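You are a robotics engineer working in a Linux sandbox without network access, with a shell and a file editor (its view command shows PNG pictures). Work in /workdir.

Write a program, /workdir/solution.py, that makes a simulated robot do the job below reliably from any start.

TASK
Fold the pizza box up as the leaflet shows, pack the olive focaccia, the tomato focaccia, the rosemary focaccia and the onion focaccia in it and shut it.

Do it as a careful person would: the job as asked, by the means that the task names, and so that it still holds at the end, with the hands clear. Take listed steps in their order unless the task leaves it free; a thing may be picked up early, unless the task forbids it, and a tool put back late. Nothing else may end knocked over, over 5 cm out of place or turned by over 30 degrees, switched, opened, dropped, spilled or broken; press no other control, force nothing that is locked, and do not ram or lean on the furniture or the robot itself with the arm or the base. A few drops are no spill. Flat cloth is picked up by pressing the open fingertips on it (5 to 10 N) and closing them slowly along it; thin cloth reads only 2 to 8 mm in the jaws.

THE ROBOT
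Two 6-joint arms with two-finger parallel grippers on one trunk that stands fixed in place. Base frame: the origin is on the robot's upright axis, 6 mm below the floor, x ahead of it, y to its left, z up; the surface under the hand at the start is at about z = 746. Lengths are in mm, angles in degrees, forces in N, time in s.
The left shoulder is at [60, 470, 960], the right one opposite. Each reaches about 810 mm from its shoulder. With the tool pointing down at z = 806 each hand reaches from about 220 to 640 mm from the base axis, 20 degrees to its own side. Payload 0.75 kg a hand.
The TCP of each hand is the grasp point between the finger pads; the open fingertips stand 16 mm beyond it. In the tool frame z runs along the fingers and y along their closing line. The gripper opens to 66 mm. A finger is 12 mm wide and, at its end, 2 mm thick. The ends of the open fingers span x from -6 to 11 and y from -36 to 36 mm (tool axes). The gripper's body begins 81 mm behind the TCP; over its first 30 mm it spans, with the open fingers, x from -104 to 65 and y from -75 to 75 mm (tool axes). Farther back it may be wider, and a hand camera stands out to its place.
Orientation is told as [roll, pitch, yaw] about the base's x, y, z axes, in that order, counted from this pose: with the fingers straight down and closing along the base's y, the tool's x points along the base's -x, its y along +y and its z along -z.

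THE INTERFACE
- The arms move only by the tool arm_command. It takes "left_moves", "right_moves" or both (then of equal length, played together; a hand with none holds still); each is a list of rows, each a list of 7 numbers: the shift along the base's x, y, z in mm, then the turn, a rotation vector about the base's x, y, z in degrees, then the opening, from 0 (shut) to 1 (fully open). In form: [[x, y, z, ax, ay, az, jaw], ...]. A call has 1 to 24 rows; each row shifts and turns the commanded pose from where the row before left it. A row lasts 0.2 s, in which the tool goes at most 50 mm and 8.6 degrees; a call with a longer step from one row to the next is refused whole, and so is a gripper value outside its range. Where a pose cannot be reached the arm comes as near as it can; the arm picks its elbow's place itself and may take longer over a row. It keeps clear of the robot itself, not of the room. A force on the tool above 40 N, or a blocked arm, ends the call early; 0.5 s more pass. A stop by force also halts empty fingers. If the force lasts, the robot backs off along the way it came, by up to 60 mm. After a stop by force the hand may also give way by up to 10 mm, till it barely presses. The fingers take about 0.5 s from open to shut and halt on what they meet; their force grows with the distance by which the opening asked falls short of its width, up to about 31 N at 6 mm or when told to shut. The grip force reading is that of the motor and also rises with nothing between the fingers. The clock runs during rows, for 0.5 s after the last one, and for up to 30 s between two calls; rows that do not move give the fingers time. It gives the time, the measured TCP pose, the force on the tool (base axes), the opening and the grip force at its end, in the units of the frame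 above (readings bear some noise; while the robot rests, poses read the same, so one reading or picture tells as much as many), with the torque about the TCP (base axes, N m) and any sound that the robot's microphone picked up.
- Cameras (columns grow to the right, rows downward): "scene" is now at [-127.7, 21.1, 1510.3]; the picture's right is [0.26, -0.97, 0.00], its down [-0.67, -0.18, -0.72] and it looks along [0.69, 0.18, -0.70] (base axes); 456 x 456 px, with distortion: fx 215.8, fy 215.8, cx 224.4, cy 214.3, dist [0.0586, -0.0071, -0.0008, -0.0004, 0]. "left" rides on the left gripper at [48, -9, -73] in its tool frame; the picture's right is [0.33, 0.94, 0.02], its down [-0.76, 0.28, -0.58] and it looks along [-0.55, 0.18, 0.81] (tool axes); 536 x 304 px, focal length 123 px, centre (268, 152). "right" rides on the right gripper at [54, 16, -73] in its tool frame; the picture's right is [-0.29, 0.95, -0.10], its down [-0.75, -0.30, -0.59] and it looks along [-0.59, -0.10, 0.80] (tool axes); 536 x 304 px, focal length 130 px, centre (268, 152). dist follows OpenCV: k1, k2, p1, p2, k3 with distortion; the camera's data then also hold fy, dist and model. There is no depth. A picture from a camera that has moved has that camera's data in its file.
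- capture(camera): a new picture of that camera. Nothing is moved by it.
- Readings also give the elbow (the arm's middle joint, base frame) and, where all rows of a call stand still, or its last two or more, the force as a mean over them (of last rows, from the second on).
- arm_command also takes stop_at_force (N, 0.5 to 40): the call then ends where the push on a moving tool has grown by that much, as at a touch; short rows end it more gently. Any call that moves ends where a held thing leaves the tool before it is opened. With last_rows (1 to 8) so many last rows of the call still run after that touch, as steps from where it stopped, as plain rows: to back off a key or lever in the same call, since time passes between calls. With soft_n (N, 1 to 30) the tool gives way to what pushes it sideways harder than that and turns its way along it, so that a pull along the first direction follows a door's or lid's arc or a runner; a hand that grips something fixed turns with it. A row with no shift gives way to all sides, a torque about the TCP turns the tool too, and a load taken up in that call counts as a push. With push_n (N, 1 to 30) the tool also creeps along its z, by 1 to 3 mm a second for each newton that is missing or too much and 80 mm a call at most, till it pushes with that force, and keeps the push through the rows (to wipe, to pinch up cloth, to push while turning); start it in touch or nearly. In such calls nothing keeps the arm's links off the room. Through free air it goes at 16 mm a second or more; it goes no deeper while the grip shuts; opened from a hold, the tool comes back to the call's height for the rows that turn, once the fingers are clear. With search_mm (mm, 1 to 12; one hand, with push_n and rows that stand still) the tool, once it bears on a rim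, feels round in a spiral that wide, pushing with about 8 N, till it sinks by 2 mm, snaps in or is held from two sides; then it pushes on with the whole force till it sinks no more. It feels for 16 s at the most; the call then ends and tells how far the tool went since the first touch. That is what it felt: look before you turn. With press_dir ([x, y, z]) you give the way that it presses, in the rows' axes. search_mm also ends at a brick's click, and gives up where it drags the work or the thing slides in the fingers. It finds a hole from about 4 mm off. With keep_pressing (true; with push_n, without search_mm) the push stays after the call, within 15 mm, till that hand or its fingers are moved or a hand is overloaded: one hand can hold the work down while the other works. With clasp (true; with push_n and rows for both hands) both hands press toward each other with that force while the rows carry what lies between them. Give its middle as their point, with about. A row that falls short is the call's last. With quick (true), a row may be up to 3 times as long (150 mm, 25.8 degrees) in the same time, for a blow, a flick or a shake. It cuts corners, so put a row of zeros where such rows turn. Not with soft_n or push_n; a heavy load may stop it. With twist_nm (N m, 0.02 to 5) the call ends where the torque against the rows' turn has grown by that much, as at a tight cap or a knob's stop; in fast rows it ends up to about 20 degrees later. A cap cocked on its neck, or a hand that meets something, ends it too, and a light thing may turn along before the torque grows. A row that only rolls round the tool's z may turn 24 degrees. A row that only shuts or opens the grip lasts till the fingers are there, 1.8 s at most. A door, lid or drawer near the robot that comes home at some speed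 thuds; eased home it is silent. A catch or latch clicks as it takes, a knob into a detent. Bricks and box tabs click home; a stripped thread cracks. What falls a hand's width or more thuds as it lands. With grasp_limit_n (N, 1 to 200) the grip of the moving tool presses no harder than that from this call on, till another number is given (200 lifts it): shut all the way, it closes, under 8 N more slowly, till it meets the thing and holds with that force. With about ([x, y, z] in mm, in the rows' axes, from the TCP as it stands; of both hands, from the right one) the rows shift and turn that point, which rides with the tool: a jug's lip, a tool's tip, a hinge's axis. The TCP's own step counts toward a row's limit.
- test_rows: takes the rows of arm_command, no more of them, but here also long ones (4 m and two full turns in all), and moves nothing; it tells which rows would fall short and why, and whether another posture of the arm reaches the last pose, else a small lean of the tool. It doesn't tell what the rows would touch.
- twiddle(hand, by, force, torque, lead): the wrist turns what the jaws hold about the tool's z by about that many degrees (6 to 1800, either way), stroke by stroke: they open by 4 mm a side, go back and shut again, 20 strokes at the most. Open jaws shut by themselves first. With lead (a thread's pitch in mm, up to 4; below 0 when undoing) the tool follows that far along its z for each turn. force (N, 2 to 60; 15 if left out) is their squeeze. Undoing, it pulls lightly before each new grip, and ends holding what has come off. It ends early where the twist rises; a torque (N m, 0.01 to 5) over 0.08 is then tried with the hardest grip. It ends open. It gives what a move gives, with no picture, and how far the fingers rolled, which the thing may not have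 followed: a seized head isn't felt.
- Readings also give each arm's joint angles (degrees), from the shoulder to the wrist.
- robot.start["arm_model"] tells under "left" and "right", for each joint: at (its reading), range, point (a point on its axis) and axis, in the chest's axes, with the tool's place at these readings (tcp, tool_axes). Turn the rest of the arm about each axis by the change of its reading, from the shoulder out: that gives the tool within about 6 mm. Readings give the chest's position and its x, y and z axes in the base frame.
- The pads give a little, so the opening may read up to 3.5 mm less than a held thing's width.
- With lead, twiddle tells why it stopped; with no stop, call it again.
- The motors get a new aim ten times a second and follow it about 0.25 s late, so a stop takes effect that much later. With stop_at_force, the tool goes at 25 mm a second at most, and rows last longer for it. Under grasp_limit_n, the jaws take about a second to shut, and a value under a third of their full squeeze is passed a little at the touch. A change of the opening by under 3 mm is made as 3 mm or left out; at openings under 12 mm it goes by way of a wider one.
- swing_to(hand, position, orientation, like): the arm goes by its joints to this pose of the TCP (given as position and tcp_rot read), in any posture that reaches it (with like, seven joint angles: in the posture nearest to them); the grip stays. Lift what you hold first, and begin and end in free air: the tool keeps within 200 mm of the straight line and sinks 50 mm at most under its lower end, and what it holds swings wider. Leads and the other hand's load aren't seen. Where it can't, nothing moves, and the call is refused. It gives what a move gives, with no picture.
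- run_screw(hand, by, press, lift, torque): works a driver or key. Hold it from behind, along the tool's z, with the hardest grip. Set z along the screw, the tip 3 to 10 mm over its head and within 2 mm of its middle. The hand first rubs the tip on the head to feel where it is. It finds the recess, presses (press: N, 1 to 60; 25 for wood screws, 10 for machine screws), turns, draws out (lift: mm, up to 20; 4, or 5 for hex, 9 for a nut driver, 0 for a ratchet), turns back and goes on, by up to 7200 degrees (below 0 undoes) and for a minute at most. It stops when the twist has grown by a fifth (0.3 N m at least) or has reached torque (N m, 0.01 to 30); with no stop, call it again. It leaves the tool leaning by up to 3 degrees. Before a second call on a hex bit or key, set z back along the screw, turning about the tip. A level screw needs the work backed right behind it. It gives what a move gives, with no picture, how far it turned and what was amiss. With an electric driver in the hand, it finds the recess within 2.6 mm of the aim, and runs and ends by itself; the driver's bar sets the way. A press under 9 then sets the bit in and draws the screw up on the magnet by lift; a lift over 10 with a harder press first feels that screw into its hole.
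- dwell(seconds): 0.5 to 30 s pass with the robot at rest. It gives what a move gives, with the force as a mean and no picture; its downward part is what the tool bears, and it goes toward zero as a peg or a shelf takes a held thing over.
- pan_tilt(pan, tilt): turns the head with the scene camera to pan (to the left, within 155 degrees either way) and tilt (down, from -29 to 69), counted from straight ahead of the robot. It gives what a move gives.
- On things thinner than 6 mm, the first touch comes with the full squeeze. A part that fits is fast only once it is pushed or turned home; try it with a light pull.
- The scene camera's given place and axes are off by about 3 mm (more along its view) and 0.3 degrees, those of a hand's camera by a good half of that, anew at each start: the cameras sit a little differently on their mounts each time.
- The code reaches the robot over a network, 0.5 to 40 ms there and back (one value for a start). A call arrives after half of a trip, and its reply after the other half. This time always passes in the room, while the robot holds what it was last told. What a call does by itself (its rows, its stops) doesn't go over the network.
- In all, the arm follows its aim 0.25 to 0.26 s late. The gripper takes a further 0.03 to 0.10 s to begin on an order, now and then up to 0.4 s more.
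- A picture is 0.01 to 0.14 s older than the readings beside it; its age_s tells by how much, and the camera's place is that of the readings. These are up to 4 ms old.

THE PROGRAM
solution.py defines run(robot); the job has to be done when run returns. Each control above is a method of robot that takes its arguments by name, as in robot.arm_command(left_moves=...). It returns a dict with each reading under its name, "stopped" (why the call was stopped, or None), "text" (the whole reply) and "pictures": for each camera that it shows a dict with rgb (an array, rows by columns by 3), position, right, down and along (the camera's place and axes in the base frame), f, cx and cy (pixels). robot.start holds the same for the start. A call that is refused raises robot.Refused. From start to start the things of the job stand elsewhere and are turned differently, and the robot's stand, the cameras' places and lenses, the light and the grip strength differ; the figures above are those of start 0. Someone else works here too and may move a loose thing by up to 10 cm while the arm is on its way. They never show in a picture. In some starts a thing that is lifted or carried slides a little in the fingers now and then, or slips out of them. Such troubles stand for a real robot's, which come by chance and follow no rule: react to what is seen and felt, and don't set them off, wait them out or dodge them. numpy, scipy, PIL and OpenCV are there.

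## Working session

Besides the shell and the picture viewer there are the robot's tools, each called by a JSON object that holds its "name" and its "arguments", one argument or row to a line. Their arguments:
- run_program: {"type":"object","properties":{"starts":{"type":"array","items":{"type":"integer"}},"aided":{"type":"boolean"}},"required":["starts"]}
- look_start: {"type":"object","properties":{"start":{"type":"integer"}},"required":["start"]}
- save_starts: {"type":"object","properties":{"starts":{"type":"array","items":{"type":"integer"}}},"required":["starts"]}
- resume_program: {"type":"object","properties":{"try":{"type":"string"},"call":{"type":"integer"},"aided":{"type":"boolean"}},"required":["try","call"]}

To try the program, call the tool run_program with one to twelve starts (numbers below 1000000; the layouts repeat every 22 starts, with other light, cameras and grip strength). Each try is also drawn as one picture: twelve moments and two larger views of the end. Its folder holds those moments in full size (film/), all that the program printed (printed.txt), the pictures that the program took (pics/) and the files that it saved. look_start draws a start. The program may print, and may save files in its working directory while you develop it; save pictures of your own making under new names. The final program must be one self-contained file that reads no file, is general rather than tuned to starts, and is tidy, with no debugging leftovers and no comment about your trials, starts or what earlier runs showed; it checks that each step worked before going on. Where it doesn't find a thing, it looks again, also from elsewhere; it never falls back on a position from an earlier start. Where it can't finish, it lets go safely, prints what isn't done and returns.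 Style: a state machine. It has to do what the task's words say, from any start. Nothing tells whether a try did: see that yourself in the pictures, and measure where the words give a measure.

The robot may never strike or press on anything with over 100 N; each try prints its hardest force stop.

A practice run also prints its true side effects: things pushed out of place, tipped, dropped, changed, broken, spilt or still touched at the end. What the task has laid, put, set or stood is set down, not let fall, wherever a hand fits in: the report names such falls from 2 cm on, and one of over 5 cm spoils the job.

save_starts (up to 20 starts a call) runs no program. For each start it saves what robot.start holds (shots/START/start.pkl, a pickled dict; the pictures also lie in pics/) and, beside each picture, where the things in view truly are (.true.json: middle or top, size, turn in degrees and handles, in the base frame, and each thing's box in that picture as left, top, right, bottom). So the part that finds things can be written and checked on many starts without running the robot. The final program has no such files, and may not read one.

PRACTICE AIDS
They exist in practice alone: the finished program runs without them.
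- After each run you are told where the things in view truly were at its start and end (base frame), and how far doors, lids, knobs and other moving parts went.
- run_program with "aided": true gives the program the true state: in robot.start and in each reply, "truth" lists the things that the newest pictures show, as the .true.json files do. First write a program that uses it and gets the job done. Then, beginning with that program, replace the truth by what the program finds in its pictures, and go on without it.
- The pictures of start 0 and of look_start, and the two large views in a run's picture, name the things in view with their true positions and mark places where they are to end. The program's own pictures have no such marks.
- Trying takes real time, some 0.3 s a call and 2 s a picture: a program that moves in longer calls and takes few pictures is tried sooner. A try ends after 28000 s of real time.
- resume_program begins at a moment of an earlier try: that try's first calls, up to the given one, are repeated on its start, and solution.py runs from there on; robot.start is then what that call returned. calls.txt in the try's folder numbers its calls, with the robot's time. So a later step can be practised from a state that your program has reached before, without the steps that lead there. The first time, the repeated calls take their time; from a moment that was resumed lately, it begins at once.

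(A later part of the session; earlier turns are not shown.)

```bash
cd /workdir; cat src/h_plan.py src/i_worker.py src/b_kin.py
```

```text
# ---------------------------------------------------------------- the leaflet's steps and where to do them

Step = collections.namedtuple("Step", "name skill part result least")


def both_ends(name, skill, kind, result, least):
    return [Step(name.format(part), skill, part, {part: result}, {part: least}) for part in (f"{end} {kind}" for end in ENDS)]


STEPS = [
    *both_ends("raising the {}", "fold_side", "side", 83, 67),
    *both_ends("folding in the {}", "fold_front_ear", "front ear", 86, 74)[::-1],
    Step("creasing the front wall", "crease_front", None, {"front": 35}, {"front": 26}),
    Step("bending up the inner wall", "hook_inner", None, {"front": 12, "top": 66}, {"top": 50}),
    Step("rolling the front wall over", "roll_inner", None,
         {"front": 90, "top": 85, "inner": 95, **{f"{end} {part}": 90 for end in ENDS for part in ("side", "front ear")}}, {}),
    *both_ends("folding in the {}", "fold_back_ear", "back ear", 95, 85),
    Step("raising the back wall", "raise_back", None, {"back": 40}, {"back": 30}),
    *both_ends("folding in the {}", "fold_wing", "wing", 99, 80),
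    Step("folding in the flap", "fold_flap", None, {"flap": 69, "back": 33}, {"flap": 55}),
    Step("packing the focaccias", "pack", None, {}, {}),
    Step("shutting the lid", "shut_lid", None, {"back": 88, "lid": 92, "flap": 87}, {"lid": 82}),
]
PLACES = np.array([frame(rz(yaw), [x, y, 0]) for x in range(290, 451, 10) for y in range(0, 281, 14) for yaw in range(-48, 25, 6)])
SHIFT_COST = 50.0


def pressing(hand, *spots):
    """Ways for shut fingers to press on points of the box."""
    ways = [attitude(-out * SIDE[hand], lean, -out * SIDE[hand]) for lean, out in ((5, 55), (22, 55), (35, 55), (44, 55), (35, 95), (44, 95))]
    return hand, 0.0, [[tip_at(spot, R) for spot in spots] for R in ways]


def reaches(box, step):
    """The reaches that a step needs, each as a hand, its opening and several ways to do it, given by their poses."""
    part = step.part
    holding = "right", 0.6, [[front_grip(box, lean)] for lean in GRIP_LEANS]
    if step.skill == "fold_side":
        crease, out = PANELS[part].crease + PRYING_SPOT, PANELS[part].out
        poses = [prying_pose(box, part, crease + 60 * out)] + [side_stroke(box, part, crease, a)[0] for a in (60, 152)]
        return [("left", 1.0, [poses]), pressing("right", -22 * out - 104 * EY)]
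    if step.skill == "fold_front_ear":
        end = np.sign(PANELS[part].crease[0])
        return [pressing("left", (85 * end, 25, 0)), pressing("right", (122 * end, -120, 20), (82 * end, -40, 20))]
    if step.skill == "crease_front":
        return [("left", 1.0, [[tipping_stroke(box, end, a)[0] for a in (0, 72)] for end in (1, -1)]), pressing("right", (0, -99, 0))]
    if step.skill == "hook_inner":
        return [("left", 0.0, [[pinning_pose(box, 14), drawn_back(pinning_pose(box, 45), 55)]]),
                ("right", 0.0, [[hooking_stroke(box, lean, *at)[0] for at in ((35, 32), (14, 136))] for lean in GRIP_LEANS])]
    if step.skill == "roll_inner":
        return [pressing("left", (0, 35, 0)),
                ("right", 1.0, [rolling_poses(box, leans) for leans in ROLL_LEANS])]
    if step.skill == "fold_back_ear":
        end = np.sign(PANELS[part].crease[0])
        return [holding, pressing("left", (122 * end, 120, 20), (85 * end, 40, 20))]
    if step.skill == "raise_back":
        return [holding, ("left", 1.0, [[frame(p=45 * EY) @ drawn_back(raising_pose(box, 8), 45), raising_pose(box, 103)]])]
    if step.skill == "fold_wing":
        poses = [drawn_back(twisting_pose(box, part, a), d) for a, d in ((0, 70), (0, 0), (124, 0), (72, 70))]
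        return [holding, ("left", 1.0, [poses + [drawn_back(flattening_pose(box, part, 30, 14), 90), flattening_pose(box, part, 41, 63)]])]
    if step.skill == "fold_flap":
        return [holding, ("left", 1.0, [[drawn_back(twisting_pose(box, "flap", a), d) for a, d in ((0, 70), (124, 0), (72, 70))]])]
    if step.skill == "pack":
        return [("right", 0.8, [[piece_grip(slot_pose(box, slot), pitch)] for pitch in slot_pitches(slot)]) for slot in SLOTS]
    return [("left", 1.0, [[closing_stroke(box, slope)[0] for slope in (28, 90, 180)]]),
            ("right", 1.0, [[fence_pose(box, -101.5, -43, 46, 52), fence_pose(box, -20, -108, 40), fence_pose(box, -20, -70, 62)]])]


def cramp(distance):
    return 1.5 * excess(20 - distance) + 4 * excess(10 - distance)


def awkwardness(room, hand, T, jaw=1.0):
    return unease(hand, T, jaw) + cramp(room.gap(hull(hand, T, jaw)) + 6)


def effort(room, hand, T, jaw=1.0):
    """How awkward it is to pass through a row of poses without a joint running out of turn."""
    return awkwardness(room, hand, T, jaw).max(-1) + excess(np.ptp(joints_for(hand, T), axis=-2).max(-1) - 215) / 2


def lid_cramp(place, T):
    """How near the lid comes to the left forearm when that hand, at pose T, has tipped up the box at a place."""
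    elbow, end = np.moveaxis(hull("left", T)[..., [-6, -7], :3], -2, 0)
    x, y, z = np.moveaxis((np.linspace(elbow, end, 20, axis=-2) - apply(place, [PANELS["front"].crease])) @ place[..., :3, :3], -1, 0)
    x, radius = np.abs(x), np.hypot(y, z)
    return cramp(np.max([x - 135, radius - 404, (x + radius - 480) / 1.41, z * cosd(72) - y * sind(72)], 0).min(-1) - 18)


def place_costs(room, number, places):
    """How ill each of the places of the box suits a step."""
    step, places = STEPS[number], raised(places, room.level + CARD / 2)
    box = Box(np.eye(4), {name: angle for done in STEPS[:number] for name, angle in done.result.items()})
    ends, costs = [1, -1] if number > 1 else [1], []
    sliding = "left", 0.7, [[side_grip(box, end, 35, pitch, -6)] for end in ends for pitch in (0, -30)]
    for hand, jaw, ways in reaches(box, step) + [sliding]:
        poses = places[:, None, None] @ np.array(ways)
        fouling = lid_cramp(places[:, None], poses[:, :, -1]) if step.skill == "crease_front" and not costs else 0
        costs.append((effort(room, hand, poses, jaw) + fouling).min(1))
    rim = box.balls()[:, :3]
    points = apply(places, rim)
    costs.append(cramp(room.gap(np.insert(points, 3, 0, -1))))
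    costs.append(excess(np.where(rim[:, 2] > 8, BODY_FRONT + 25, BODY_FRONT - 35) - points[..., 0]).max(1))
    feet = [*CORNERS * [112 if step is STEPS[-1] else 90, 80, 0]] + ([180 * PANELS[step.part].out] if step.skill == "fold_side" else [])
    costs.append(excess(-room.inland[cell_of(apply(places, feet))]).max(1))
    return (np.array(costs) ** 3).sum(0) / 50 + 20 * places[:, 1, 0] ** 2


class Planner:
    """Chooses the places for the box so that the steps are easy and it is seldom shifted."""

    def __init__(self, room):
        self.room = room
        self.costs = functools.cache(lambda number: place_costs(room, number, PLACES))

    def better_place(self, number, pose):
        """Where to shift the box before a step, or None if it can stay."""
        here, ahead = raised(pose, -pose[2, 3])[None], 0.0
        for later in range(len(STEPS) - 1, number - 1, -1):
            total = np.r_[self.costs(later), place_costs(self.room, later, here)] + ahead
            ahead = np.minimum(total, total[:-1].min() + SHIFT_COST)
        return raised(PLACES[total[:-1].argmin()], pose[2, 3]) if total[-1] > ahead[-1] else None


# ---------------------------------------------------------------- getting about and looking

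def attitudes(hand, place):
    """Ways for a tool to point down at a place, and their small costs for being unusual."""
    out = atan2d(*(place - shoulder(hand))[1::-1])
    leans = [(0, 0)] + list(itertools.product((12, 24, 35, 44), (-70, -35, 0, 35, 70)))
    yaw, lean, toward = np.array([(yaw, *lean) for yaw in range(-120, 121, 30) for lean in leans], float).T
    return attitude(out + yaw, lean, out + toward), lean / 8 + abs(yaw) / 60 + abs(toward) / 30


class Worker:
    """Moves the hands through the room and looks at the things in it."""

    def __init__(self, robot):
        self.robot, self.arms = robot, Arms(robot)
        self.mounts = dict.fromkeys(("scene", *SIDE), np.eye(4))
        self.tints = collections.defaultdict(list)
        self.box = Box(frame(p=[380, 120, 745]))
        self.room = self.planner = None
        self.busy, self.filled = set(), set()

    def other_arm(self, hand):
        return self.arms[OTHER[hand]].balls()

    def crowding(self, hand, poses, jaw, avoid):
        """How awkward poses are, and how near they come to the room and to some balls."""
        return awkwardness(self.room, hand, poses, jaw) + excess(35 - gap(hull(hand, poses, jaw), avoid))

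    def easiest(self, hand, options, poses_for):
        return min(options, key=lambda option: effort(self.room, hand, np.array(poses_for(option))) // 3)

    def route(self, hand, pose, below=0.0):
        """A path to a pose over the tops of the box and the other things, with room for a load below the fingertips."""
        start = self.arms[hand].goal
        way = forward(hand, np.linspace(joints_for(hand, start), joints_for(hand, pose), 11))
        bow = np.sin(np.linspace(0, np.pi, len(way)))[:, None] * [-0.3, SIDE[hand], 0]
        detours = np.array(list(itertools.product(range(0, 260, 20), (0, 60, 120))))
        paths = np.array([frame(p=aside * bow + excess(min(start[2, 3], pose[2, 3]) + lift - way[:, 2:3, 3]) * EZ) @ way
                          for lift, aside in detours])
        balls = hull(hand, paths[:, 1:-1]) - [0, 0, below, 0]
        near = np.minimum(gap(balls, self.box.balls()), (balls[..., 2] - balls[..., 3]).min(-1) - self.box.pose[2, 3])
        near = np.minimum(near, gap(balls, self.other_arm(hand)) - 15)
        near = np.minimum(near, self.room.gap(balls)) if self.room else near
        costs = (3 * excess(20 - near) + unease(hand, paths[:, 1:-1])).max(1) + detours.sum(1) / 30
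        return [*paths[costs.argmin()], pose]

    def travel(self, hand, pose, jaw=None, below=0.0, within=4.0):
        if OTHER[hand] not in self.busy and gap(hull(hand, raised(pose, np.array([[0], [90]]))), self.other_arm(hand)).min() < 50:
            self.park(OTHER[hand])
        self.arms.reach(hand, *self.route(hand, pose, below), within=within, jaw=jaw, push=ZERO)

    def approach(self, hand, pose, jaw):
        """Brings a hand to where its work begins."""
        self.travel(hand, pose, jaw)
        if not self.busy and np.abs(self.glance([hand]).balls() - self.box.balls()).max() > 20:
            raise Trouble("the box has been moved")
        self.busy.add(hand)

    def park(self, *hands):
        poses = {h: frame(attitude(-25 * SIDE[h]), [310, 400 * SIDE[h], self.box.pose[2, 3] + 220]) for h in hands}
        self.arms.play({h: self.arms.steps(h, self.route(h, pose), push=ZERO) for h, pose in poses.items()})

    def shoot(self, camera):
        picture = self.robot.capture(camera=camera)["pictures"][camera]
        shot = Shot(camera, picture, self.arms.arm.get(camera), self.arms.balls(), self.box.pose[2, 3], self.tints[camera])
        shot.pose = shot.pose @ self.mounts[camera]
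        note('shot', shot=shot)
        return shot

    def lookout(self, hand):
        """A pose from which a hand's camera overlooks the box."""
        s, yaw = SIDE[hand], self.box.yaw()
        target = apply(self.box.pose, [-25, 20 + 60 * s, 10])
        poses = [viewing_pose(target, attitude(yaw, lean, yaw - s * toward), distance)
                 for lean in (28, 36, 44, 52) for toward in (60, 80) for distance in (300 + 20 * s, 350)]
        return self.easiest(hand, poses, lambda pose: [pose])

    def varied_views(self, hand, count=9):
        """Poses that show the box to a hand's camera in postures as unlike as can be."""
        poses = []
        for spot in itertools.product((-90, 90), (-130, 50, 230)):
            target = apply(self.box.pose, [*spot, 0])
            out = atan2d(*(target - shoulder(hand))[1::-1])
            poses += [viewing_pose(target, attitude(out + yaw, lean, out + toward), distance) for yaw, lean, toward, distance in
                      itertools.product(range(-120, 121, 40), (8, 32, 55), (-70, 0, 70), (190, 270))]
        poses = np.array(poses)
        balls, q = hull(hand, poses), joints_for(hand, poses)
        good = ((self.crowding(hand, poses, 1, self.other_arm(hand)) < 9) & (np.abs(q[:, 3:] - [0, 65, 0]) < [95, 47, 130]).all(1)
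                & (self.room.gap(balls) > 45) & ((balls[..., 2] - balls[..., 3]).min(-1) > self.box.pose[2, 3] + 55))
        poses, q = poses[good], q[good]
        unlike, chosen = cdist(q, q, "seuclidean"), [0]
        for _ in range(count):
            chosen.append(unlike[chosen].min(0).argmax())
        return poses[sorted(chosen[1:], key=lambda n: q[n, 5])]

    def calibrate(self, scene):
        """Finds the zero errors of the joints and the mounts of the cameras from many views of the flat blank."""
        shots, start = [scene], self.box.pose
        for hand in SIDE:
            for pose in self.varied_views(hand):
                self.travel(hand, pose, below=25, within=20)
                shots.append(self.shoot(hand))
            self.park(hand)

        def model(x):
            errors = dict(zip(SIDE, x[10:].reshape(2, 2, 6)))
            poses = [forward(s.camera, s.q + errors[s.camera][0]) @ s.mount @ nudged(errors[s.camera][1]) for s in shots[1:]]
            return Box(start @ frame(rz(x[3]), x[:3])), [scene.told @ nudged(x[4:10])] + poses

        spread = np.array([10, 10, 7, 3] + [3, 3, 5, 0.3, 0.3, 0.3] + 2 * ([2] * 6 + [1.7] * 3 + [0.2] * 3))
        x, misses = adjust(model, spread, shots, (22, 14, 8, 5, 3, 2))
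        note('calibrated', x=x, misses=misses)
        if np.percentile(np.abs(np.concatenate(misses)), 70) > 0.9:
            raise Trouble("the views of the blank do not agree")
        self.box, self.mounts["scene"] = model(x)[0], nudged(x[4:10])
        for hand, (zero, mount) in zip(SIDE, x[10:].reshape(2, 2, 6)):
            self.arms[hand].zero, self.mounts[hand] = zero, nudged(mount)
            self.arms[hand].goal = forward(hand, self.arms[hand].aim + zero)

    def survey(self):
        """Finds the blank and the things round it and calibrates the arms."""
        self.arms.anchor(*SIDE)
        self.park(*SIDE)
        scene = self.shoot("scene")
        self.box, score = search_table(scene, self.box, range(-180, 180, 4), 400)
        if score < 0.4:
            raise Trouble("the flat blank was not found")
        self.room = Room(scene, self.box)
        self.calibrate(scene)
        self.room = Room(scene, self.box)
        poses = [piece.pose for piece in self.gather(len(HUES), self.room.search_spots()[:2])]
        self.plan_around(poses if len(poses) >= len(HUES) else None)

    def plan_around(self, pieces, size=PIECE[:2]):
        """Plans the places of the box anew, clear of an oblong round each of the focaccias beside it."""
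        self.room.furnish(pieces, size)
        self.planner = Planner(self.room)

    def in_box(self, place):
        return (np.abs(apply(inverse(self.box.pose), place)[:2]) < [80, 60]).all()

    def beside_box(self, shot, place):
        return self.room.inland[cell_of(place)] > -20 and shot.sample(shot.cover(self.box), shot.project(place[None])) < 0.5

    def pieces_near(self, spot, span):
        """The focaccias that the right camera sees round a spot, which is either in the box or beside it."""
        shot, inside, pieces = self.shoot("right"), self.in_box(spot), []
        for pose in find_pieces(shot, np.r_[spot[:2], self.room.level + (CARD if inside else BOARD) + PIECE[2] / 2], span):
            place, ray = pose[:3, 3], (pose - shot.pose)[:3, 3]
            if self.in_box(place) if inside else self.beside_box(shot, place):
                lower = 0 if inside or self.room.board[cell_of(place)] else BOARD
                pieces.append(Piece(frame(p=-lower / ray[2] * ray) @ pose, topping_hue(shot, pose)))
        return pieces

    def hover(self, spot, hands):
        """Takes the camera of the handiest of some hands over a spot; returns that hand."""
        views = []
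        for hand, lean in itertools.product(hands, (-8, -2, 4, 10, 16, 22)):
            out = atan2d(*(spot - shoulder(hand))[1::-1])
            pose = viewing_pose(spot, attitude(out, lean, out), 225)
            views.append((awkwardness(self.room, hand, pose) + lean / 4, hand, pose))
        _, hand, pose = min(views, key=lambda view: view[0])
        self.travel(hand, pose, 1, within=10)
        return hand

    def pieces_under(self, spot):
        self.hover(spot, ["right"])
        return self.pieces_near(spot, 280)

    def gather(self, count, spots):
        """Looks at one spot after another until so many focaccias are found."""
        pieces = []
        for spot in spots:
            pieces += [new for new in self.pieces_under(spot) if all(apart(new.pose, old.pose) > 35 for old in pieces)]
            if len(pieces) >= count:
                break
        return pieces

    def upright_under(self, spot, span):
        """Takes the right camera over a spot; returns the foot of a focaccia on edge beside the box, and how plain it is."""
        shot = self.shoot(self.hover(spot, ["right"]))
        foot, score = find_upright(shot, np.r_[spot[:2], self.room.level + BOARD * self.room.board[cell_of(spot)]], span)
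        top = apply(foot, PIECE[1] * EZ)
        return foot, score if self.beside_box(shot, top) and not self.room.leaflet[cell_of(top + 30 * CORNERS)].any() else 0

    def glance(self, hands, doubtful=None):
        """Measures the box from where the cameras are; where they do not tell, it is as expected."""
        shots = [self.shoot(camera) for camera in (*hands, "scene")]
        box, match = measure(self.box, shots, doubtful or {}, 3)
        note('glance', shots=shots, box=box, match=match, doubtful=doubtful or {}, trust=3)
        return box if match > SURE_MATCH else self.box

    def look(self, doubtful=None, trust=3):
        """Measures the box with the cameras of the free hands, after a close look at a doubtful panel."""
        free, doubtful = [hand for hand in SIDE if hand not in self.busy], doubtful or {}
        for least in (GOOD_MATCH, FAIR_MATCH):
            spots = [apply(self.box.place(name), PANELS[name].outline.mean(0)) for name in doubtful]
            shots = [self.shoot(self.hover(spot, free)) for spot in spots[:1]]
            for hand in sorted(free, key=lambda hand: hand not in [shot.camera for shot in shots]):
                self.arms.move(hand, *self.route(hand, self.lookout(hand)), jaw=1, push=ZERO)
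            shots += [self.shoot(camera) for camera in (*free, "scene")]
            box, match = measure(self.box, shots, doubtful, trust)
            note('look', shots=shots, box=box, match=match, doubtful=doubtful, trust=trust)
            if match > least:
                self.box = box
                return
            self.park(*free)
            self.box = search_table(self.shoot("scene"), self.box, self.box.yaw() + np.arange(-88, 90, 4), 170)[0]
        raise Trouble("the box was not recognised")


# ---------------------------------------------------------------- arm kinematics (for one pose or an array of them)

SIDE = {"left": 1, "right": -1}
OTHER = {"left": "right", "right": "left"}
DOWN = np.diag([-1.0, 1.0, -1.0])
FLANGE = np.array([[0, 0, 1.0], [0, 1, 0], [-1, 0, 0]])
UPPER_ARM, FOREARM, HAND = np.array([59.55, 0, 300.0]), 300.0, 199.8
JOINT_RANGE = np.array([[-175, 175], [-104, 70], [2, 178], [-175, 175], [3, 126], [-175, 175]])
BODY_FRONT, BODY_TOP = 178.0, 852.0
OPENING, EMPTY = 66.0, 0.6
TIP, CAMERA = np.array([0.5, 0, 17.0]), np.array([50.0, 0, -73])
FINGERS = np.array([(a * (5.5 + 0.37 * d), b * (2 + 0.36 * d), -d) for d in range(0, 61, 2) for a in (1, -1) for b in (1, -1)])


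def shoulder(hand):
    return np.array([60.0, 470.0 * SIDE[hand], 959.9])


def wrist(hand, T):
    """The wrist as seen from the shoulder."""
    return T[..., :3, 3] - HAND * T[..., :3, 2] - shoulder(hand)


def forward(hand, q):
    """TCP pose at the six joint angles q."""
    s, q = -SIDE[hand], np.moveaxis(q, -1, 0)
    upper = rz(s * q[0]) @ ry(q[1])
    fore = upper @ ry(q[2] - 90)
    tool = fore @ rx(s * q[3]) @ ry(q[4]) @ rx(s * q[5])
    return frame(tool @ FLANGE, shoulder(hand) + upper @ UPPER_ARM + FOREARM * fore[..., 0] + HAND * tool[..., 0])


def joints_for(hand, T):
    """Elbow-up joint angles for a TCP pose."""
    s, w = -SIDE[hand], wrist(hand, T)
    a, b, d = np.linalg.norm(UPPER_ARM), FOREARM, np.linalg.norm(w, axis=-1)
    crank, azimuth = atan2d(UPPER_ARM[0], UPPER_ARM[2]), atan2d(w[..., 1], w[..., 0])
    lift = acosd(w[..., 2] / d) - crank - acosd((a * a + d * d - b * b) / (2 * a * d))
    bend = 180 + crank - acosd((a * a + b * b - d * d) / (2 * a * b))
    M = ry(90 - lift - bend) @ rz(-azimuth) @ T[..., :3, :3] @ FLANGE.T
    return np.stack([s * azimuth, lift, bend, s * atan2d(M[..., 1, 0], -M[..., 2, 0]),
                     acosd(M[..., 0, 0]), s * atan2d(M[..., 0, 1], M[..., 0, 2])], -1)


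def joint_margin(hand, T):
    """Degrees left to the nearest joint end, or millimetres to full stretch; negative out of reach."""
    q = joints_for(hand, T)
    return np.minimum(np.minimum(q - JOINT_RANGE[:, 0], JOINT_RANGE[:, 1] - q).min(-1),
                      602 - np.linalg.norm(wrist(hand, T), axis=-1))


def attitude(yaw, lean=0.0, toward=0.0):
    """Tool turned by yaw about the upright, its tips then swung by lean toward an azimuth."""
    return rz(toward) @ ry(-lean) @ rz(yaw - toward) @ DOWN


def tip_at(place, R, point=TIP):
    """TCP pose that puts a tool point at a place."""
    return frame(R, np.asarray(place, float) - R @ point)


def pad(side, jaw=1.0):
    """Tool point at the end of one finger's pad."""
    return TIP + [0, side * jaw * OPENING / 2, 0]


def raised(T, height):
    return frame(p=height * EZ) @ T


def drawn_back(T, distance):
    return T @ frame(p=-distance * EZ)


def hull(hand, T, jaw=1.0):
    """Balls (x, y, z, radius) that cover the hand and the forearm."""
    w = jaw * OPENING / 2
    finger = [(0, 2, 12, 6), (0, 4, 0, 10), (9, 7, -18, 11), (-9, 7, -18, 11), (15, 11, -40, 14), (-15, 11, -40, 14), (0, 11, -60, 18)]
    balls = np.array([(x, s * (w + y), z, r) for s in (1, -1) for x, y, z, r in finger]
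                     + [(0, y, -86, 22) for y in (-56, -28, 0, 28, 56)]
                     + [(48, 10, -84, 21), (48, -10, -84, 21), (-96, 0, -117, 34), (-55, 0, -117, 26)]
                     + [(0, 0, z, 40) for z in (-125, -160, -200)], float)
    centres, q = apply(T, balls[:, :3]), joints_for(hand, T)
    elbow = shoulder(hand) + rz(-SIDE[hand] * q[..., 0]) @ ry(q[..., 1]) @ UPPER_ARM
    centres = np.concatenate([centres, np.linspace(elbow, centres[..., -1, :], 6, False, axis=-2)], -2)
    return np.insert(centres, 3, np.r_[balls[:, 3], [36] * 6], -1)


def sweep(hand, poses):
    return hull(hand, np.array(list(poses))).reshape(-1, 4)


def gap(a, b):
    """Least distance from a set of balls, or from each of many sets, to the balls b."""
    flat = a.reshape(-1, 4)
    return ((cdist(flat[:, :3], b[:, :3]) - b[:, 3]).min(1, initial=1e3) - flat[:, 3]).reshape(a.shape[:-1]).min(-1)


def unease(hand, T, jaw=1.0):
    """How awkward a pose is for an arm: 0 when it is comfortable and clear of the robot's body."""
    x, y, z, r = np.moveaxis(hull(hand, T, jaw)[..., :-6, :], -1, 0)
    sx, sy, sz = shoulder(hand)
    slab, pedestal = np.maximum(x - BODY_FRONT, z - BODY_TOP), np.maximum(np.hypot(x - sx, y - sy) - 68, z - sz - 55)
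    body = (np.minimum(slab, pedestal) - r).min(-1)
    stretch = np.linalg.norm(wrist(hand, T), axis=-1)
    return excess(stretch - 530) / 4 + excess(195 - stretch) / 2 + 1.5 * excess(12 - joint_margin(hand, T)) + 2 * excess(18 - body)
```

```bash
cd /workdir; wc -l runs/136_start176/calls.txt; head -3 runs/136_start176/calls.txt | cut -c1-300; grep -n -i -E "swing|stop|short|refus" runs/136_start176/calls.txt | cut -c1-220 | head -60
```

```text
596 runs/136_start176/calls.txt
1 0.7 s swing_to
2 1.5 s swing_to
3 6.5 s arm_command
1:1 0.7 s swing_to
2:2 1.5 s swing_to
322:322 672.1 s swing_to
323:323 672.9 s swing_to
359:359 740.6 s swing_to
360:360 741.4 s swing_to
393:393 808.3 s swing_to
394:394 809.0 s swing_to
469:469 967.6 s swing_to
471:471 969.1 s swing_to
473:473 970.7 s swing_to
479:479 976.4 s swing_to
494:494 1000.5 s swing_to
495:495 1001.5 s swing_to
497:497 1003.0 s swing_to
498:498 1003.9 s swing_to
500:500 1005.4 s swing_to
501:501 1006.3 s swing_to
519:519 1041.3 s swing_to
521:521 1042.8 s swing_to
522:522 1043.5 s swing_to
527:527 1048.2 s swing_to
529:529 1049.7 s swing_to
531:531 1051.2 s swing_to
532:532 1051.9 s swing_to
537:537 1056.6 s swing_to
539:539 1058.1 s swing_to
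541:541 1059.6 s swing_to
542:542 1060.3 s swing_to
547:547 1065.1 s swing_to
549:549 1066.6 s swing_to
551:551 1068.0 s swing_to
552:552 1069.0 s swing_to
557:557 1074.0 s swing_to
580:580 1121.4 s swing_to
581:581 1122.2 s swing_to
583:583 1123.6 s swing_to
584:584 1124.3 s swing_to
588:588 1130.7 s swing_to
590:590 1132.2 s swing_to
592:592 1133.6 s swing_to
594:594 1135.1 s swing_to
596:596 1136.6 s swing_to
```

```bash
cd /workdir; sed -n 1,330p src/j_skills.py
```

```text
# ---------------------------------------------------------------- working the card

def digging(R):
    """Cost of pressing with the shut fingers tilted so far sideways that the lower tip digs into the card and sticks."""
    return 3000 * excess(abs(R[..., 2, 1]) - sind(38))


class Folder(Worker):
    """Holds, shifts, folds, packs and shuts the box."""

    def land(self, hand, pose, jaw, clear=60.0):
        """Comes down on a surface expected at pose; returns the force reading from before the touch."""
        arms, arm = self.arms, self.arms[hand]
        self.approach(hand, raised(pose, clear), jaw)
        arms.reach(hand, raised(pose, 16), speed=18)
        idle, lag, depth = arm.force, min(0, arm.lag()[2]), np.clip(8 / arm.stiffness()[2, 2], 1.8, 3)
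        for drop in [16 + depth] + 5 * [depth + 1]:
            arms.nudge(hand, -drop * EZ, speed=4)
            if lag - arm.lag()[2] > depth:
                note('landed', hand, dz=arm.tip()[2] - apply(pose, TIP)[2])
                return idle
        raise Trouble(f"the {hand} hand found nothing under it")

    def pressing_pose(self, hand, spots, avoid, places=()):
        """The easiest way to put the shut fingertips on one of the spots of the box and to stay there as it goes to places."""
        spots = np.array([[*spot, CARD / 2] for spot in spots])
        walls = self.box.balls()
        walls = walls[walls[:, 2] > self.box.pose[2, 3] + 12]
        options = []
        for rank, spot in enumerate(spots):
            R, costs = attitudes(hand, apply(self.box.pose, spot))
            poses = np.array([tip_at(apply(place, spot), R) for place in (self.box.pose, *places)])
            costs += self.crowding(hand, poses, 0, avoid).max(0) + 2 * excess(14 - gap(hull(hand, poses[0], 0), walls))
            costs += digging(R) + 3 * rank
            options.append((costs.min(), poses[0, costs.argmin()]))
        return min(options, key=lambda option: option[0])[1]

    def propping_pose(self, side, avoid):
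        """The easiest way to press the left fingertips on the base so that their flank keeps a side from tipping in."""
        out = PANELS[side].out
        R, costs = attitudes("left", apply(self.box.pose, 85 * out))
        flanks = apply(frame(self.box.pose[:3, :3].T @ R), FINGERS)
        overhang = np.where(flanks[..., 2] < SIDE_HEIGHT - 2, flanks @ out, 0).max(1)
        poses = tip_at(apply(self.box.pose, (107 - overhang[:, None]) * out + 32 * EY + CARD / 2 * EZ), R)
        costs += 4 * excess(abs(overhang - 30) - 13) + cramp(gap(hull("left", poses)[:, 14:], self.box.balls()))
        return poses[(costs + digging(R) + self.crowding("left", poses, 0, avoid)).argmin()]

    def hold(self, hand, pose, force):
        """Presses the box on the table."""
        arms, idle = self.arms, self.land(hand, pose, 0, 70)
        arms.move(hand, raised(arms[hand].pose, -1), push=-force * EZ)
        arms.bear(hand, -force * EZ, idle)
        note('held', hand)

    def let_go(self, *hands, up=70.0):
        arms = self.arms
        arms.play({h: arms.steps(h, [raised(arms[h].pose, height) for height in (2, up)], push=ZERO, speed=12) for h in hands})
        self.busy -= set(hands)

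    def withdraw(self):
        """Takes the load off both hands, opens them and backs them out of the work one after the other."""
        arms = self.arms
        arms.play({h: arms.steps(h, [arms[h].pose], push=ZERO) for h in SIDE})
        for hand in SIDE:
            arm = arms[hand]
            if hand in self.busy:
                self.busy.remove(hand)
                arms.move(hand, jaw=min(1, arm.width / OPENING + 0.25))
                arms.move(hand, drawn_back(arm.goal, 50), raised(drawn_back(arm.goal, 70), 30), speed=8)

    def shifting_path(self, target):
        """Places of the box on its way to a target, round the things in between."""
        shares = np.linspace(0, 1, 9)
        straight = np.array([blend(self.box.pose, target, s) for s in shares])
        bows = np.array(list(itertools.product((0, -25, -50, -80, 25), (0, 25, 50, -25), [0])))
        paths = frame(p=bows[:, None] * np.sin(np.pi * shares)[:, None]) @ straight
        rims = apply(paths, apply(inverse(self.box.pose), self.box.balls()[:, :3]))
        costs = cramp(self.room.gap(np.insert(rims, 3, 5, -1))) + excess(BODY_FRONT + 10 - rims[..., 0].min(-1))
        return paths[(costs.max(1) + np.linalg.norm(bows, axis=1) / 5).argmin(), 1:]

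    def shove(self, path):
        """Moves the fingertips of both hands in step, so that the blank under them passes through a row of places."""
        arms = self.arms
        tracks = {h: apply(np.array([self.box.pose, *path]) @ inverse(self.box.pose) @ arms[h].goal, TIP) for h in SIDE}
        far = max(np.linalg.norm(np.diff(track, axis=0), axis=1).sum() for track in tracks.values())
        shares, knots = np.linspace(0, 1, int(far / 9) + 3)[1:], np.linspace(0, 1, len(path) + 1)
        arms.play({h: [(tip_at(place, arms[h].goal[:3, :3]), 0.0, arms[h].push) for place in interp1d(knots, track, axis=0)(shares)]
                   for h, track in tracks.items()})
        self.box = Box(path[-1], self.box.angle)

    def drag(self, target):
        """Slides the flat blank over the table with a fingertip of each hand on it."""
        arms = self.arms
        spots = {"right": [(0, -110), (-50, -110), (-50, -160)], "left": [(0, 190), (0, 240), (-50, 200), (50, 240)]}
        for hand in spots:
            avoid = self.other_arm(hand)[:None if self.busy else 0]
            self.land(hand, self.pressing_pose(hand, spots[hand], avoid, [target]), 0, 70)
            arms.move(hand, raised(arms[hand].pose, -5), push=-4 * EZ)
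        self.shove(self.shifting_path(target))
        self.box = self.glance(SIDE)
        with contextlib.suppress(Trouble):
            self.shove(target[None])
        self.let_go(*SIDE)

    def hold_front(self):
        """Takes the finished front wall between the right fingers."""
        if "right" not in self.busy:
            grip = self.easiest("right", [front_grip(self.box, lean) for lean in GRIP_LEANS], lambda pose: [pose])
            self.approach("right", drawn_back(grip, 55), 0.6)
            self.arms.reach("right", grip, speed=15)
            self.arms.move("right", jaw=0)
            if not 5 < self.arms["right"].width < 14:
                raise Trouble("the front wall is not between the fingers")
            self.arms.move("right", push=-8 * EZ)

    def release_front(self):
        if "right" in self.busy:
            self.arms.move("right", self.arms["right"].pose, jaw=0.5, push=ZERO)
            self.let_go("right")

    def slide(self, target):
        """Slides the box over the table by a standing side."""
        self.release_front()
        arms, box = self.arms, self.box
        moves, options = self.shifting_path(target) @ inverse(box.pose), []
        ends = [end for name, end in ENDS.items() if box.angle[f"{name} side"] > 60]
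        for hand, end, along, pitch, lean, flip in itertools.product(SIDE, ends, (-35, 0, 35), (0, 15, 30), (6, -6), (0, 180)):
            grip = side_grip(box, end, along, -SIDE[hand] * pitch, lean) @ frame(rz(flip))
            cost = effort(self.room, hand, np.array([grip, *moves @ grip]), 0.7) + cramp(gap(hull(hand, grip)[14:], box.balls()))
            options.append((cost + pitch / 15 + abs(along) / 30 - lean / 3 + abs(joints_for(hand, grip)[5]) / 60, hand, grip))
        _, hand, grip = min(options, key=lambda option: option[0])
        self.park(OTHER[hand])
        self.approach(hand, raised(grip, 50), 0.7)
        arms.reach(hand, grip, speed=15)
        arms.pinch(hand)
        note('side grip', hand, cost=_)
        arms.reach(hand, *moves @ arms[hand].pose, speed=12)
        self.box = Box(target, box.angle)
        arms.move(hand, jaw=0.6)
        self.let_go(hand)

    def pry(self, name, top=50):
        """Presses a pad against the edge of a flat side and takes it up by friction, so that it stays off the table.

        Returns the crease as it was felt, and the angle reached."""
        arms, box, arm, holder = self.arms, self.box, self.arms["left"], self.arms["right"]
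        out, crease, length = PANELS[name].out, PANELS[name].crease + PRYING_SPOT, SIDE_HEIGHT
        lifting = 156 * CREASE_MOMENT / length
        squeeze, held = 3 * lifting, holder.push

        def felt():
            return apply(inverse(box.pose), arm.tip(prying_tool(name)[1]))

        def go(place, push, speed=3):
            arms.play({"left": arms.steps("left", [prying_pose(box, name, place)], push=box.way(push), speed=speed),
                       "right": arms.steps("right", [], push=held + box.way(-0.7 * (push @ out) * out))})

        self.land("left", prying_pose(box, name, crease + (length + 10) * out - CARD / 2 * EZ), 1)
        crease[2] = felt()[2]
        for before, height in ((12, 5), (9, 2.6), (6.5, 1.4), (3.5, 0.8)):
            go(crease + (length + before) * out + height * EZ, ZERO, 2)
            note(f'glide {(felt()-crease)@out-length:.1f} {felt()[2]-crease[2]:.1f}', 'left')
            if 5 < before < 10:
                arm.learn()
        anchor = holder.tip()
        for share in (0.4, 0.5, 0.6, 0.7, 0.8):
            reach = (felt() - crease) @ out
            go(crease + reach * out, -share * squeeze * out - EZ)
            note(f'glide {(felt()-crease)@out-length:.1f} {felt()[2]-crease[2]:.1f}', 'left')
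            if share > 0.4 and reach - (felt() - crease) @ out < 0.7:
                break
        go(crease + (felt() - crease) @ out * out, -squeeze * out - EZ)
        crease[:2] = (felt() - length * out)[:2]
        note(f'edge {felt()[2]-crease[2]:.1f}', 'left', crease=crease)
        lead, radius, reached = 1.5, length, 0.0
        for angle in np.array([0.15, 0.4, 0.7, 1]) * top:
            ray, across = out * cosd(angle) + EZ * sind(angle), EZ * cosd(angle) - out * sind(angle)
            go(crease + radius * ray + lead * across, lifting * min(1, angle / 16) * across - squeeze * ray, length / 16)
            off = felt() - crease
            note(f'pry {angle:.0f} {off@ray-length:.0f},{off@across:.0f}', 'left')
            if np.hypot(off @ out, off[2]) < length - 14 or box.way(ray) @ arm.force < 0.3 * squeeze:
                break
            reached = atan2d(off[2], off @ out)
            lead, radius = np.clip(lead - 0.6 * off @ across, -3, 8), min(radius, off @ ray + 3)
        go(crease + (length + 12) * out + (off[2] + 8) * EZ, ZERO, 7)
        return crease + CARD / 2 * EZ + (holder.tip() - anchor) @ box.way(out) * out, reached

    def fold_side(self, name, over=152):
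        arms, box, out = self.arms, self.box, PANELS[name].out
        crease, start = PANELS[name].crease + PRYING_SPOT, box.angle[name] - 3
        work = np.vstack([sweep("left", [side_stroke(box, name, crease, a)[0] for a in (46, 90, over)]),
                          [[*apply(box.pose, 90 * out + [0, y, 20]), 10] for y in (-90, -125)]])
        self.hold("right", self.pressing_pose("right", [(-45 * out[0], -96), (-22 * out[0], -104), (0, -112)], work), 27)
        if start < 12:
            crease, reached = self.pry(name)
            note(f'reached {reached:.0f}', 'right')
            if reached < 28:
                raise Trouble(f"the finger slipped off the {name}")
            start = 0.6 * reached - 8
        stroke = functools.partial(side_stroke, box, name, crease)
        outside = frame(p=box.way(12 * out)) @ stroke(start)[0]
        if "left" not in self.busy:
            self.approach("left", raised(outside, 60), 1)
        arms.move("left", outside, speed=8)
        angles = [start] + [a for a in (50, 70, 90, 112, 134, over, over) if a > start]
        arms.follow("left", [[stroke(t) for t in (a, (a + b) / 2, b)] for a, b in zip(angles, angles[1:])])
        arms.wait(3)
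        back = [stroke(t)[0] for t in (over, 120, 100, 82, 66)]
        arms.move("left", *back, raised(back[-1], 25), push=ZERO, speed=7)
        self.let_go(*SIDE)

    def ear_stroke(self, hand, name):
        """Maps the angle of an ear to the easiest pose of the hand that pushes it."""
        avoid = self.other_arm(hand)[:None if OTHER[hand] in self.busy else 0]
        options, costs = attitudes(hand, apply(self.box.pose, PANELS[name].crease))
        poses = np.array([[ear_pose(self.box, name, R, *at) for at in ((0, 14), (90, 0), (155, 0))] for R in options])
        return functools.partial(ear_pose, self.box, name, options[(costs + self.crowding(hand, poses, 0, avoid).max(1)).argmin()])

    def fold_ear(self, hand, name, over):
        arms, pose_at, start = self.arms, self.ear_stroke(hand, name), self.box.angle[name]
        self.approach(hand, raised(pose_at(start, 14), 45), 0)
        arms.reach(hand, pose_at(start, 14), speed=15)
        arms.move(hand, *map(pose_at, np.linspace(start, over, 12)), speed=7)
        arms.settle(hand, tries=1)
        arms.wait(3)
        note('ear', hand, peek=1)
        arms.move(hand, *map(pose_at, np.linspace(over, 75, 6)), raised(pose_at(75), 45), speed=10)
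        self.busy.remove(hand)

    def fold_front_ear(self, name):
        work = sweep("right", map(self.ear_stroke("right", name), (0, 60, 155)))
        self.hold("left", self.propping_pose(PANELS[name].parent, work), 19)
        self.fold_ear("right", name, 156)
        self.let_go("left")

    def fold_back_ear(self, name):
        self.hold_front()
        self.fold_ear("left", name, 168)

    def crease_front(self, _, top=72):
        arms = self.arms
        poses = np.array([[tipping_stroke(self.box, end, angle)[0] for angle in (0, top)] for end in (1, -1)])
        costs = effort(self.room, "left", poses) + lid_cramp(self.box.pose, poses[:, 1])
        stroke = functools.partial(tipping_stroke, self.box, 1 if costs[0] < costs[1] + 3 else -1)
        self.hold("right", self.pressing_pose("right", [(0, -99)], sweep("left", [stroke(0)[0], stroke(top)[0]])), 19)
        self.approach("left", raised(stroke(0)[0], 50), 1)
        arms.reach("left", stroke(0)[0], speed=15)
        arms.pinch("left", 18)
        note('grip', 'left')
        arms.follow("left", legs(stroke, np.linspace(0, top, 4)), 8, 4)
        arms.wait(2)
        note('top', 'right', peek=1)
        arms.move("right", arms["right"].pose, push=-6 * EZ)
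        arms.move("left", *[stroke(a)[0] for a in np.linspace(top, 0.6 * top - 6, 4)], push=ZERO, speed=10)
        self.let_go("right", up=30)
        arms.nudge("right", self.box.way([0, -60, 110]))
        arms.move("left", *[stroke(a)[0] for a in np.linspace(0.6 * top - 6, 0, 4)], speed=10)
        arms.move("left", jaw=1, grasp_limit_n=200)
        self.let_go("left")

    def hook_inner(self, _, low=10, top=135):
        """Bends the top crease while the front wall is pinned down, so that no other crease gives way."""
        arms, box, front = self.arms, self.box, self.box.angle["front"]
        start = front + box.angle["top"] + box.angle["inner"]
        lean = self.easiest("right", GRIP_LEANS, lambda lean: [hooking_stroke(box, lean, low, slope)[0] for slope in (start, top)])
        stroke, behind = functools.partial(hooking_stroke, box, lean, low), hooking_stroke(box, lean, front, start - 3)[0]
        for hand, pose in (("right", behind), ("left", pinning_pose(box, front + 12))):
            self.approach(hand, drawn_back(pose, 55), 0)
            arms.reach(hand, pose, speed=15)
            note('ready', hand, peek=1)
        arms.play({"left": arms.steps("left", [pinning_pose(box, low)], push=box.way(-14 * ray_at(low + 90)), speed=3),
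                   "right": arms.chain("right", [stroke(start + 18)], 3)})
        note('pinned', 'left', peek=1)
        arms.follow("right", legs(stroke, np.linspace(start + 18, top, 4)), most=6,
                    after=lambda: arms.move("left", push=box.way(-12 * ray_at(low + 90))))
        arms.wait(3)
        note('hook', 'right', peek=1)
        arms.move("right", *[stroke(slope)[0] for slope in (110, 85, 65)], push=ZERO, speed=10)
        arms.play({h: arms.steps(h, [drawn_back(raised(arms[h].pose, 20), 55)], push=ZERO, speed=12) for h in SIDE})
        self.busy.clear()

    def roll_inner(self, _, upright=84):
        arms, box, start = self.arms, self.box, self.box.angle["front"]
        if arms.heard_click:
            return
        leans = self.easiest("right", ROLL_LEANS, functools.partial(rolling_poses, box))
        stroke, before = functools.partial(rolling_stroke, box, leans), rolling_poses(box, leans)[0]
        work = sweep("right", [stroke(upright, slope)[0] for slope in (0, 235)])
        self.hold("left", self.pressing_pose("left", [(0, 35), (-30, 40), (0, 50)], work), 18)
        self.approach("right", drawn_back(before, 60), 1)
        arms.reach("right", before, speed=15)
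        arms.follow("right", legs(stroke, np.linspace(start, upright, 4)), most=6)
        for slopes in ([122, 122, 150, 168, 182, 135], [135, 165, 186, 205, 222, 238]):
            arms.follow("right", legs(functools.partial(stroke, upright), slopes), most=7)
        self.latch_front(leans[0])
        arms.move("right", front_grip(box, leans[0]), push=-4 * EZ)
        self.let_go("left")
        self.release_front()

    def latch_front(self, lean):
        """Squeezes the rolled wall while lifting its tabs over the base, then strokes them down into their slots."""
        arms, arm = self.arms, self.arms["right"]
        arms.follow("right", [[(front_grip(self.box, lean, 28, 0, height), 28 / OPENING, -4 * EZ)] for height in (13, 8)], 3, 7)
        for rock in (3, -6, 10, -6, 13, -7) + 6 * (16, -8):
            arms.move("right", front_grip(self.box, lean, min(arm.width, 20), rock, 8), jaw=0, push=ZERO, speed=3)
            note('rock', 'right', peek=1)
            if arms.heard_click:
                return
        raise Trouble("the tabs did not click into their slots")

    def raise_back(self, _):
        self.hold_front()
        arms, grip, pose_at = self.arms, self.arms["right"].goal, functools.partial(raising_pose, self.box)
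        nod = about(turn(self.box.way(13 * EX)), apply(self.box.pose, PANELS["front"].crease))
        self.approach("left", frame(p=self.box.way(45 * EY)) @ drawn_back(pose_at(8), 45), 1)
        arms.move("right", nod @ grip, push=-3 * EZ, speed=3)
        note('nod', 'right', peek=1)
        arms.reach("left", pose_at(8), speed=15)
        arms.move("right", grip, push=-8 * EZ, speed=3)
        arms.move("left", *map(pose_at, np.linspace(8, 103, 12)), speed=18)
        arms.wait(2)
        note('up', 'left', peek=1)
        arms.move("left", *map(pose_at, np.linspace(103, 40, 8)), drawn_back(pose_at(40), 50), speed=18)
        self.busy.remove("left")

    def twist_rim(self, name, over=124):
        """Grips a wing or the flap and turns it over."""
        arms, start, grip = self.arms, self.box.angle[name], functools.partial(twisting_pose, self.box, name)
```

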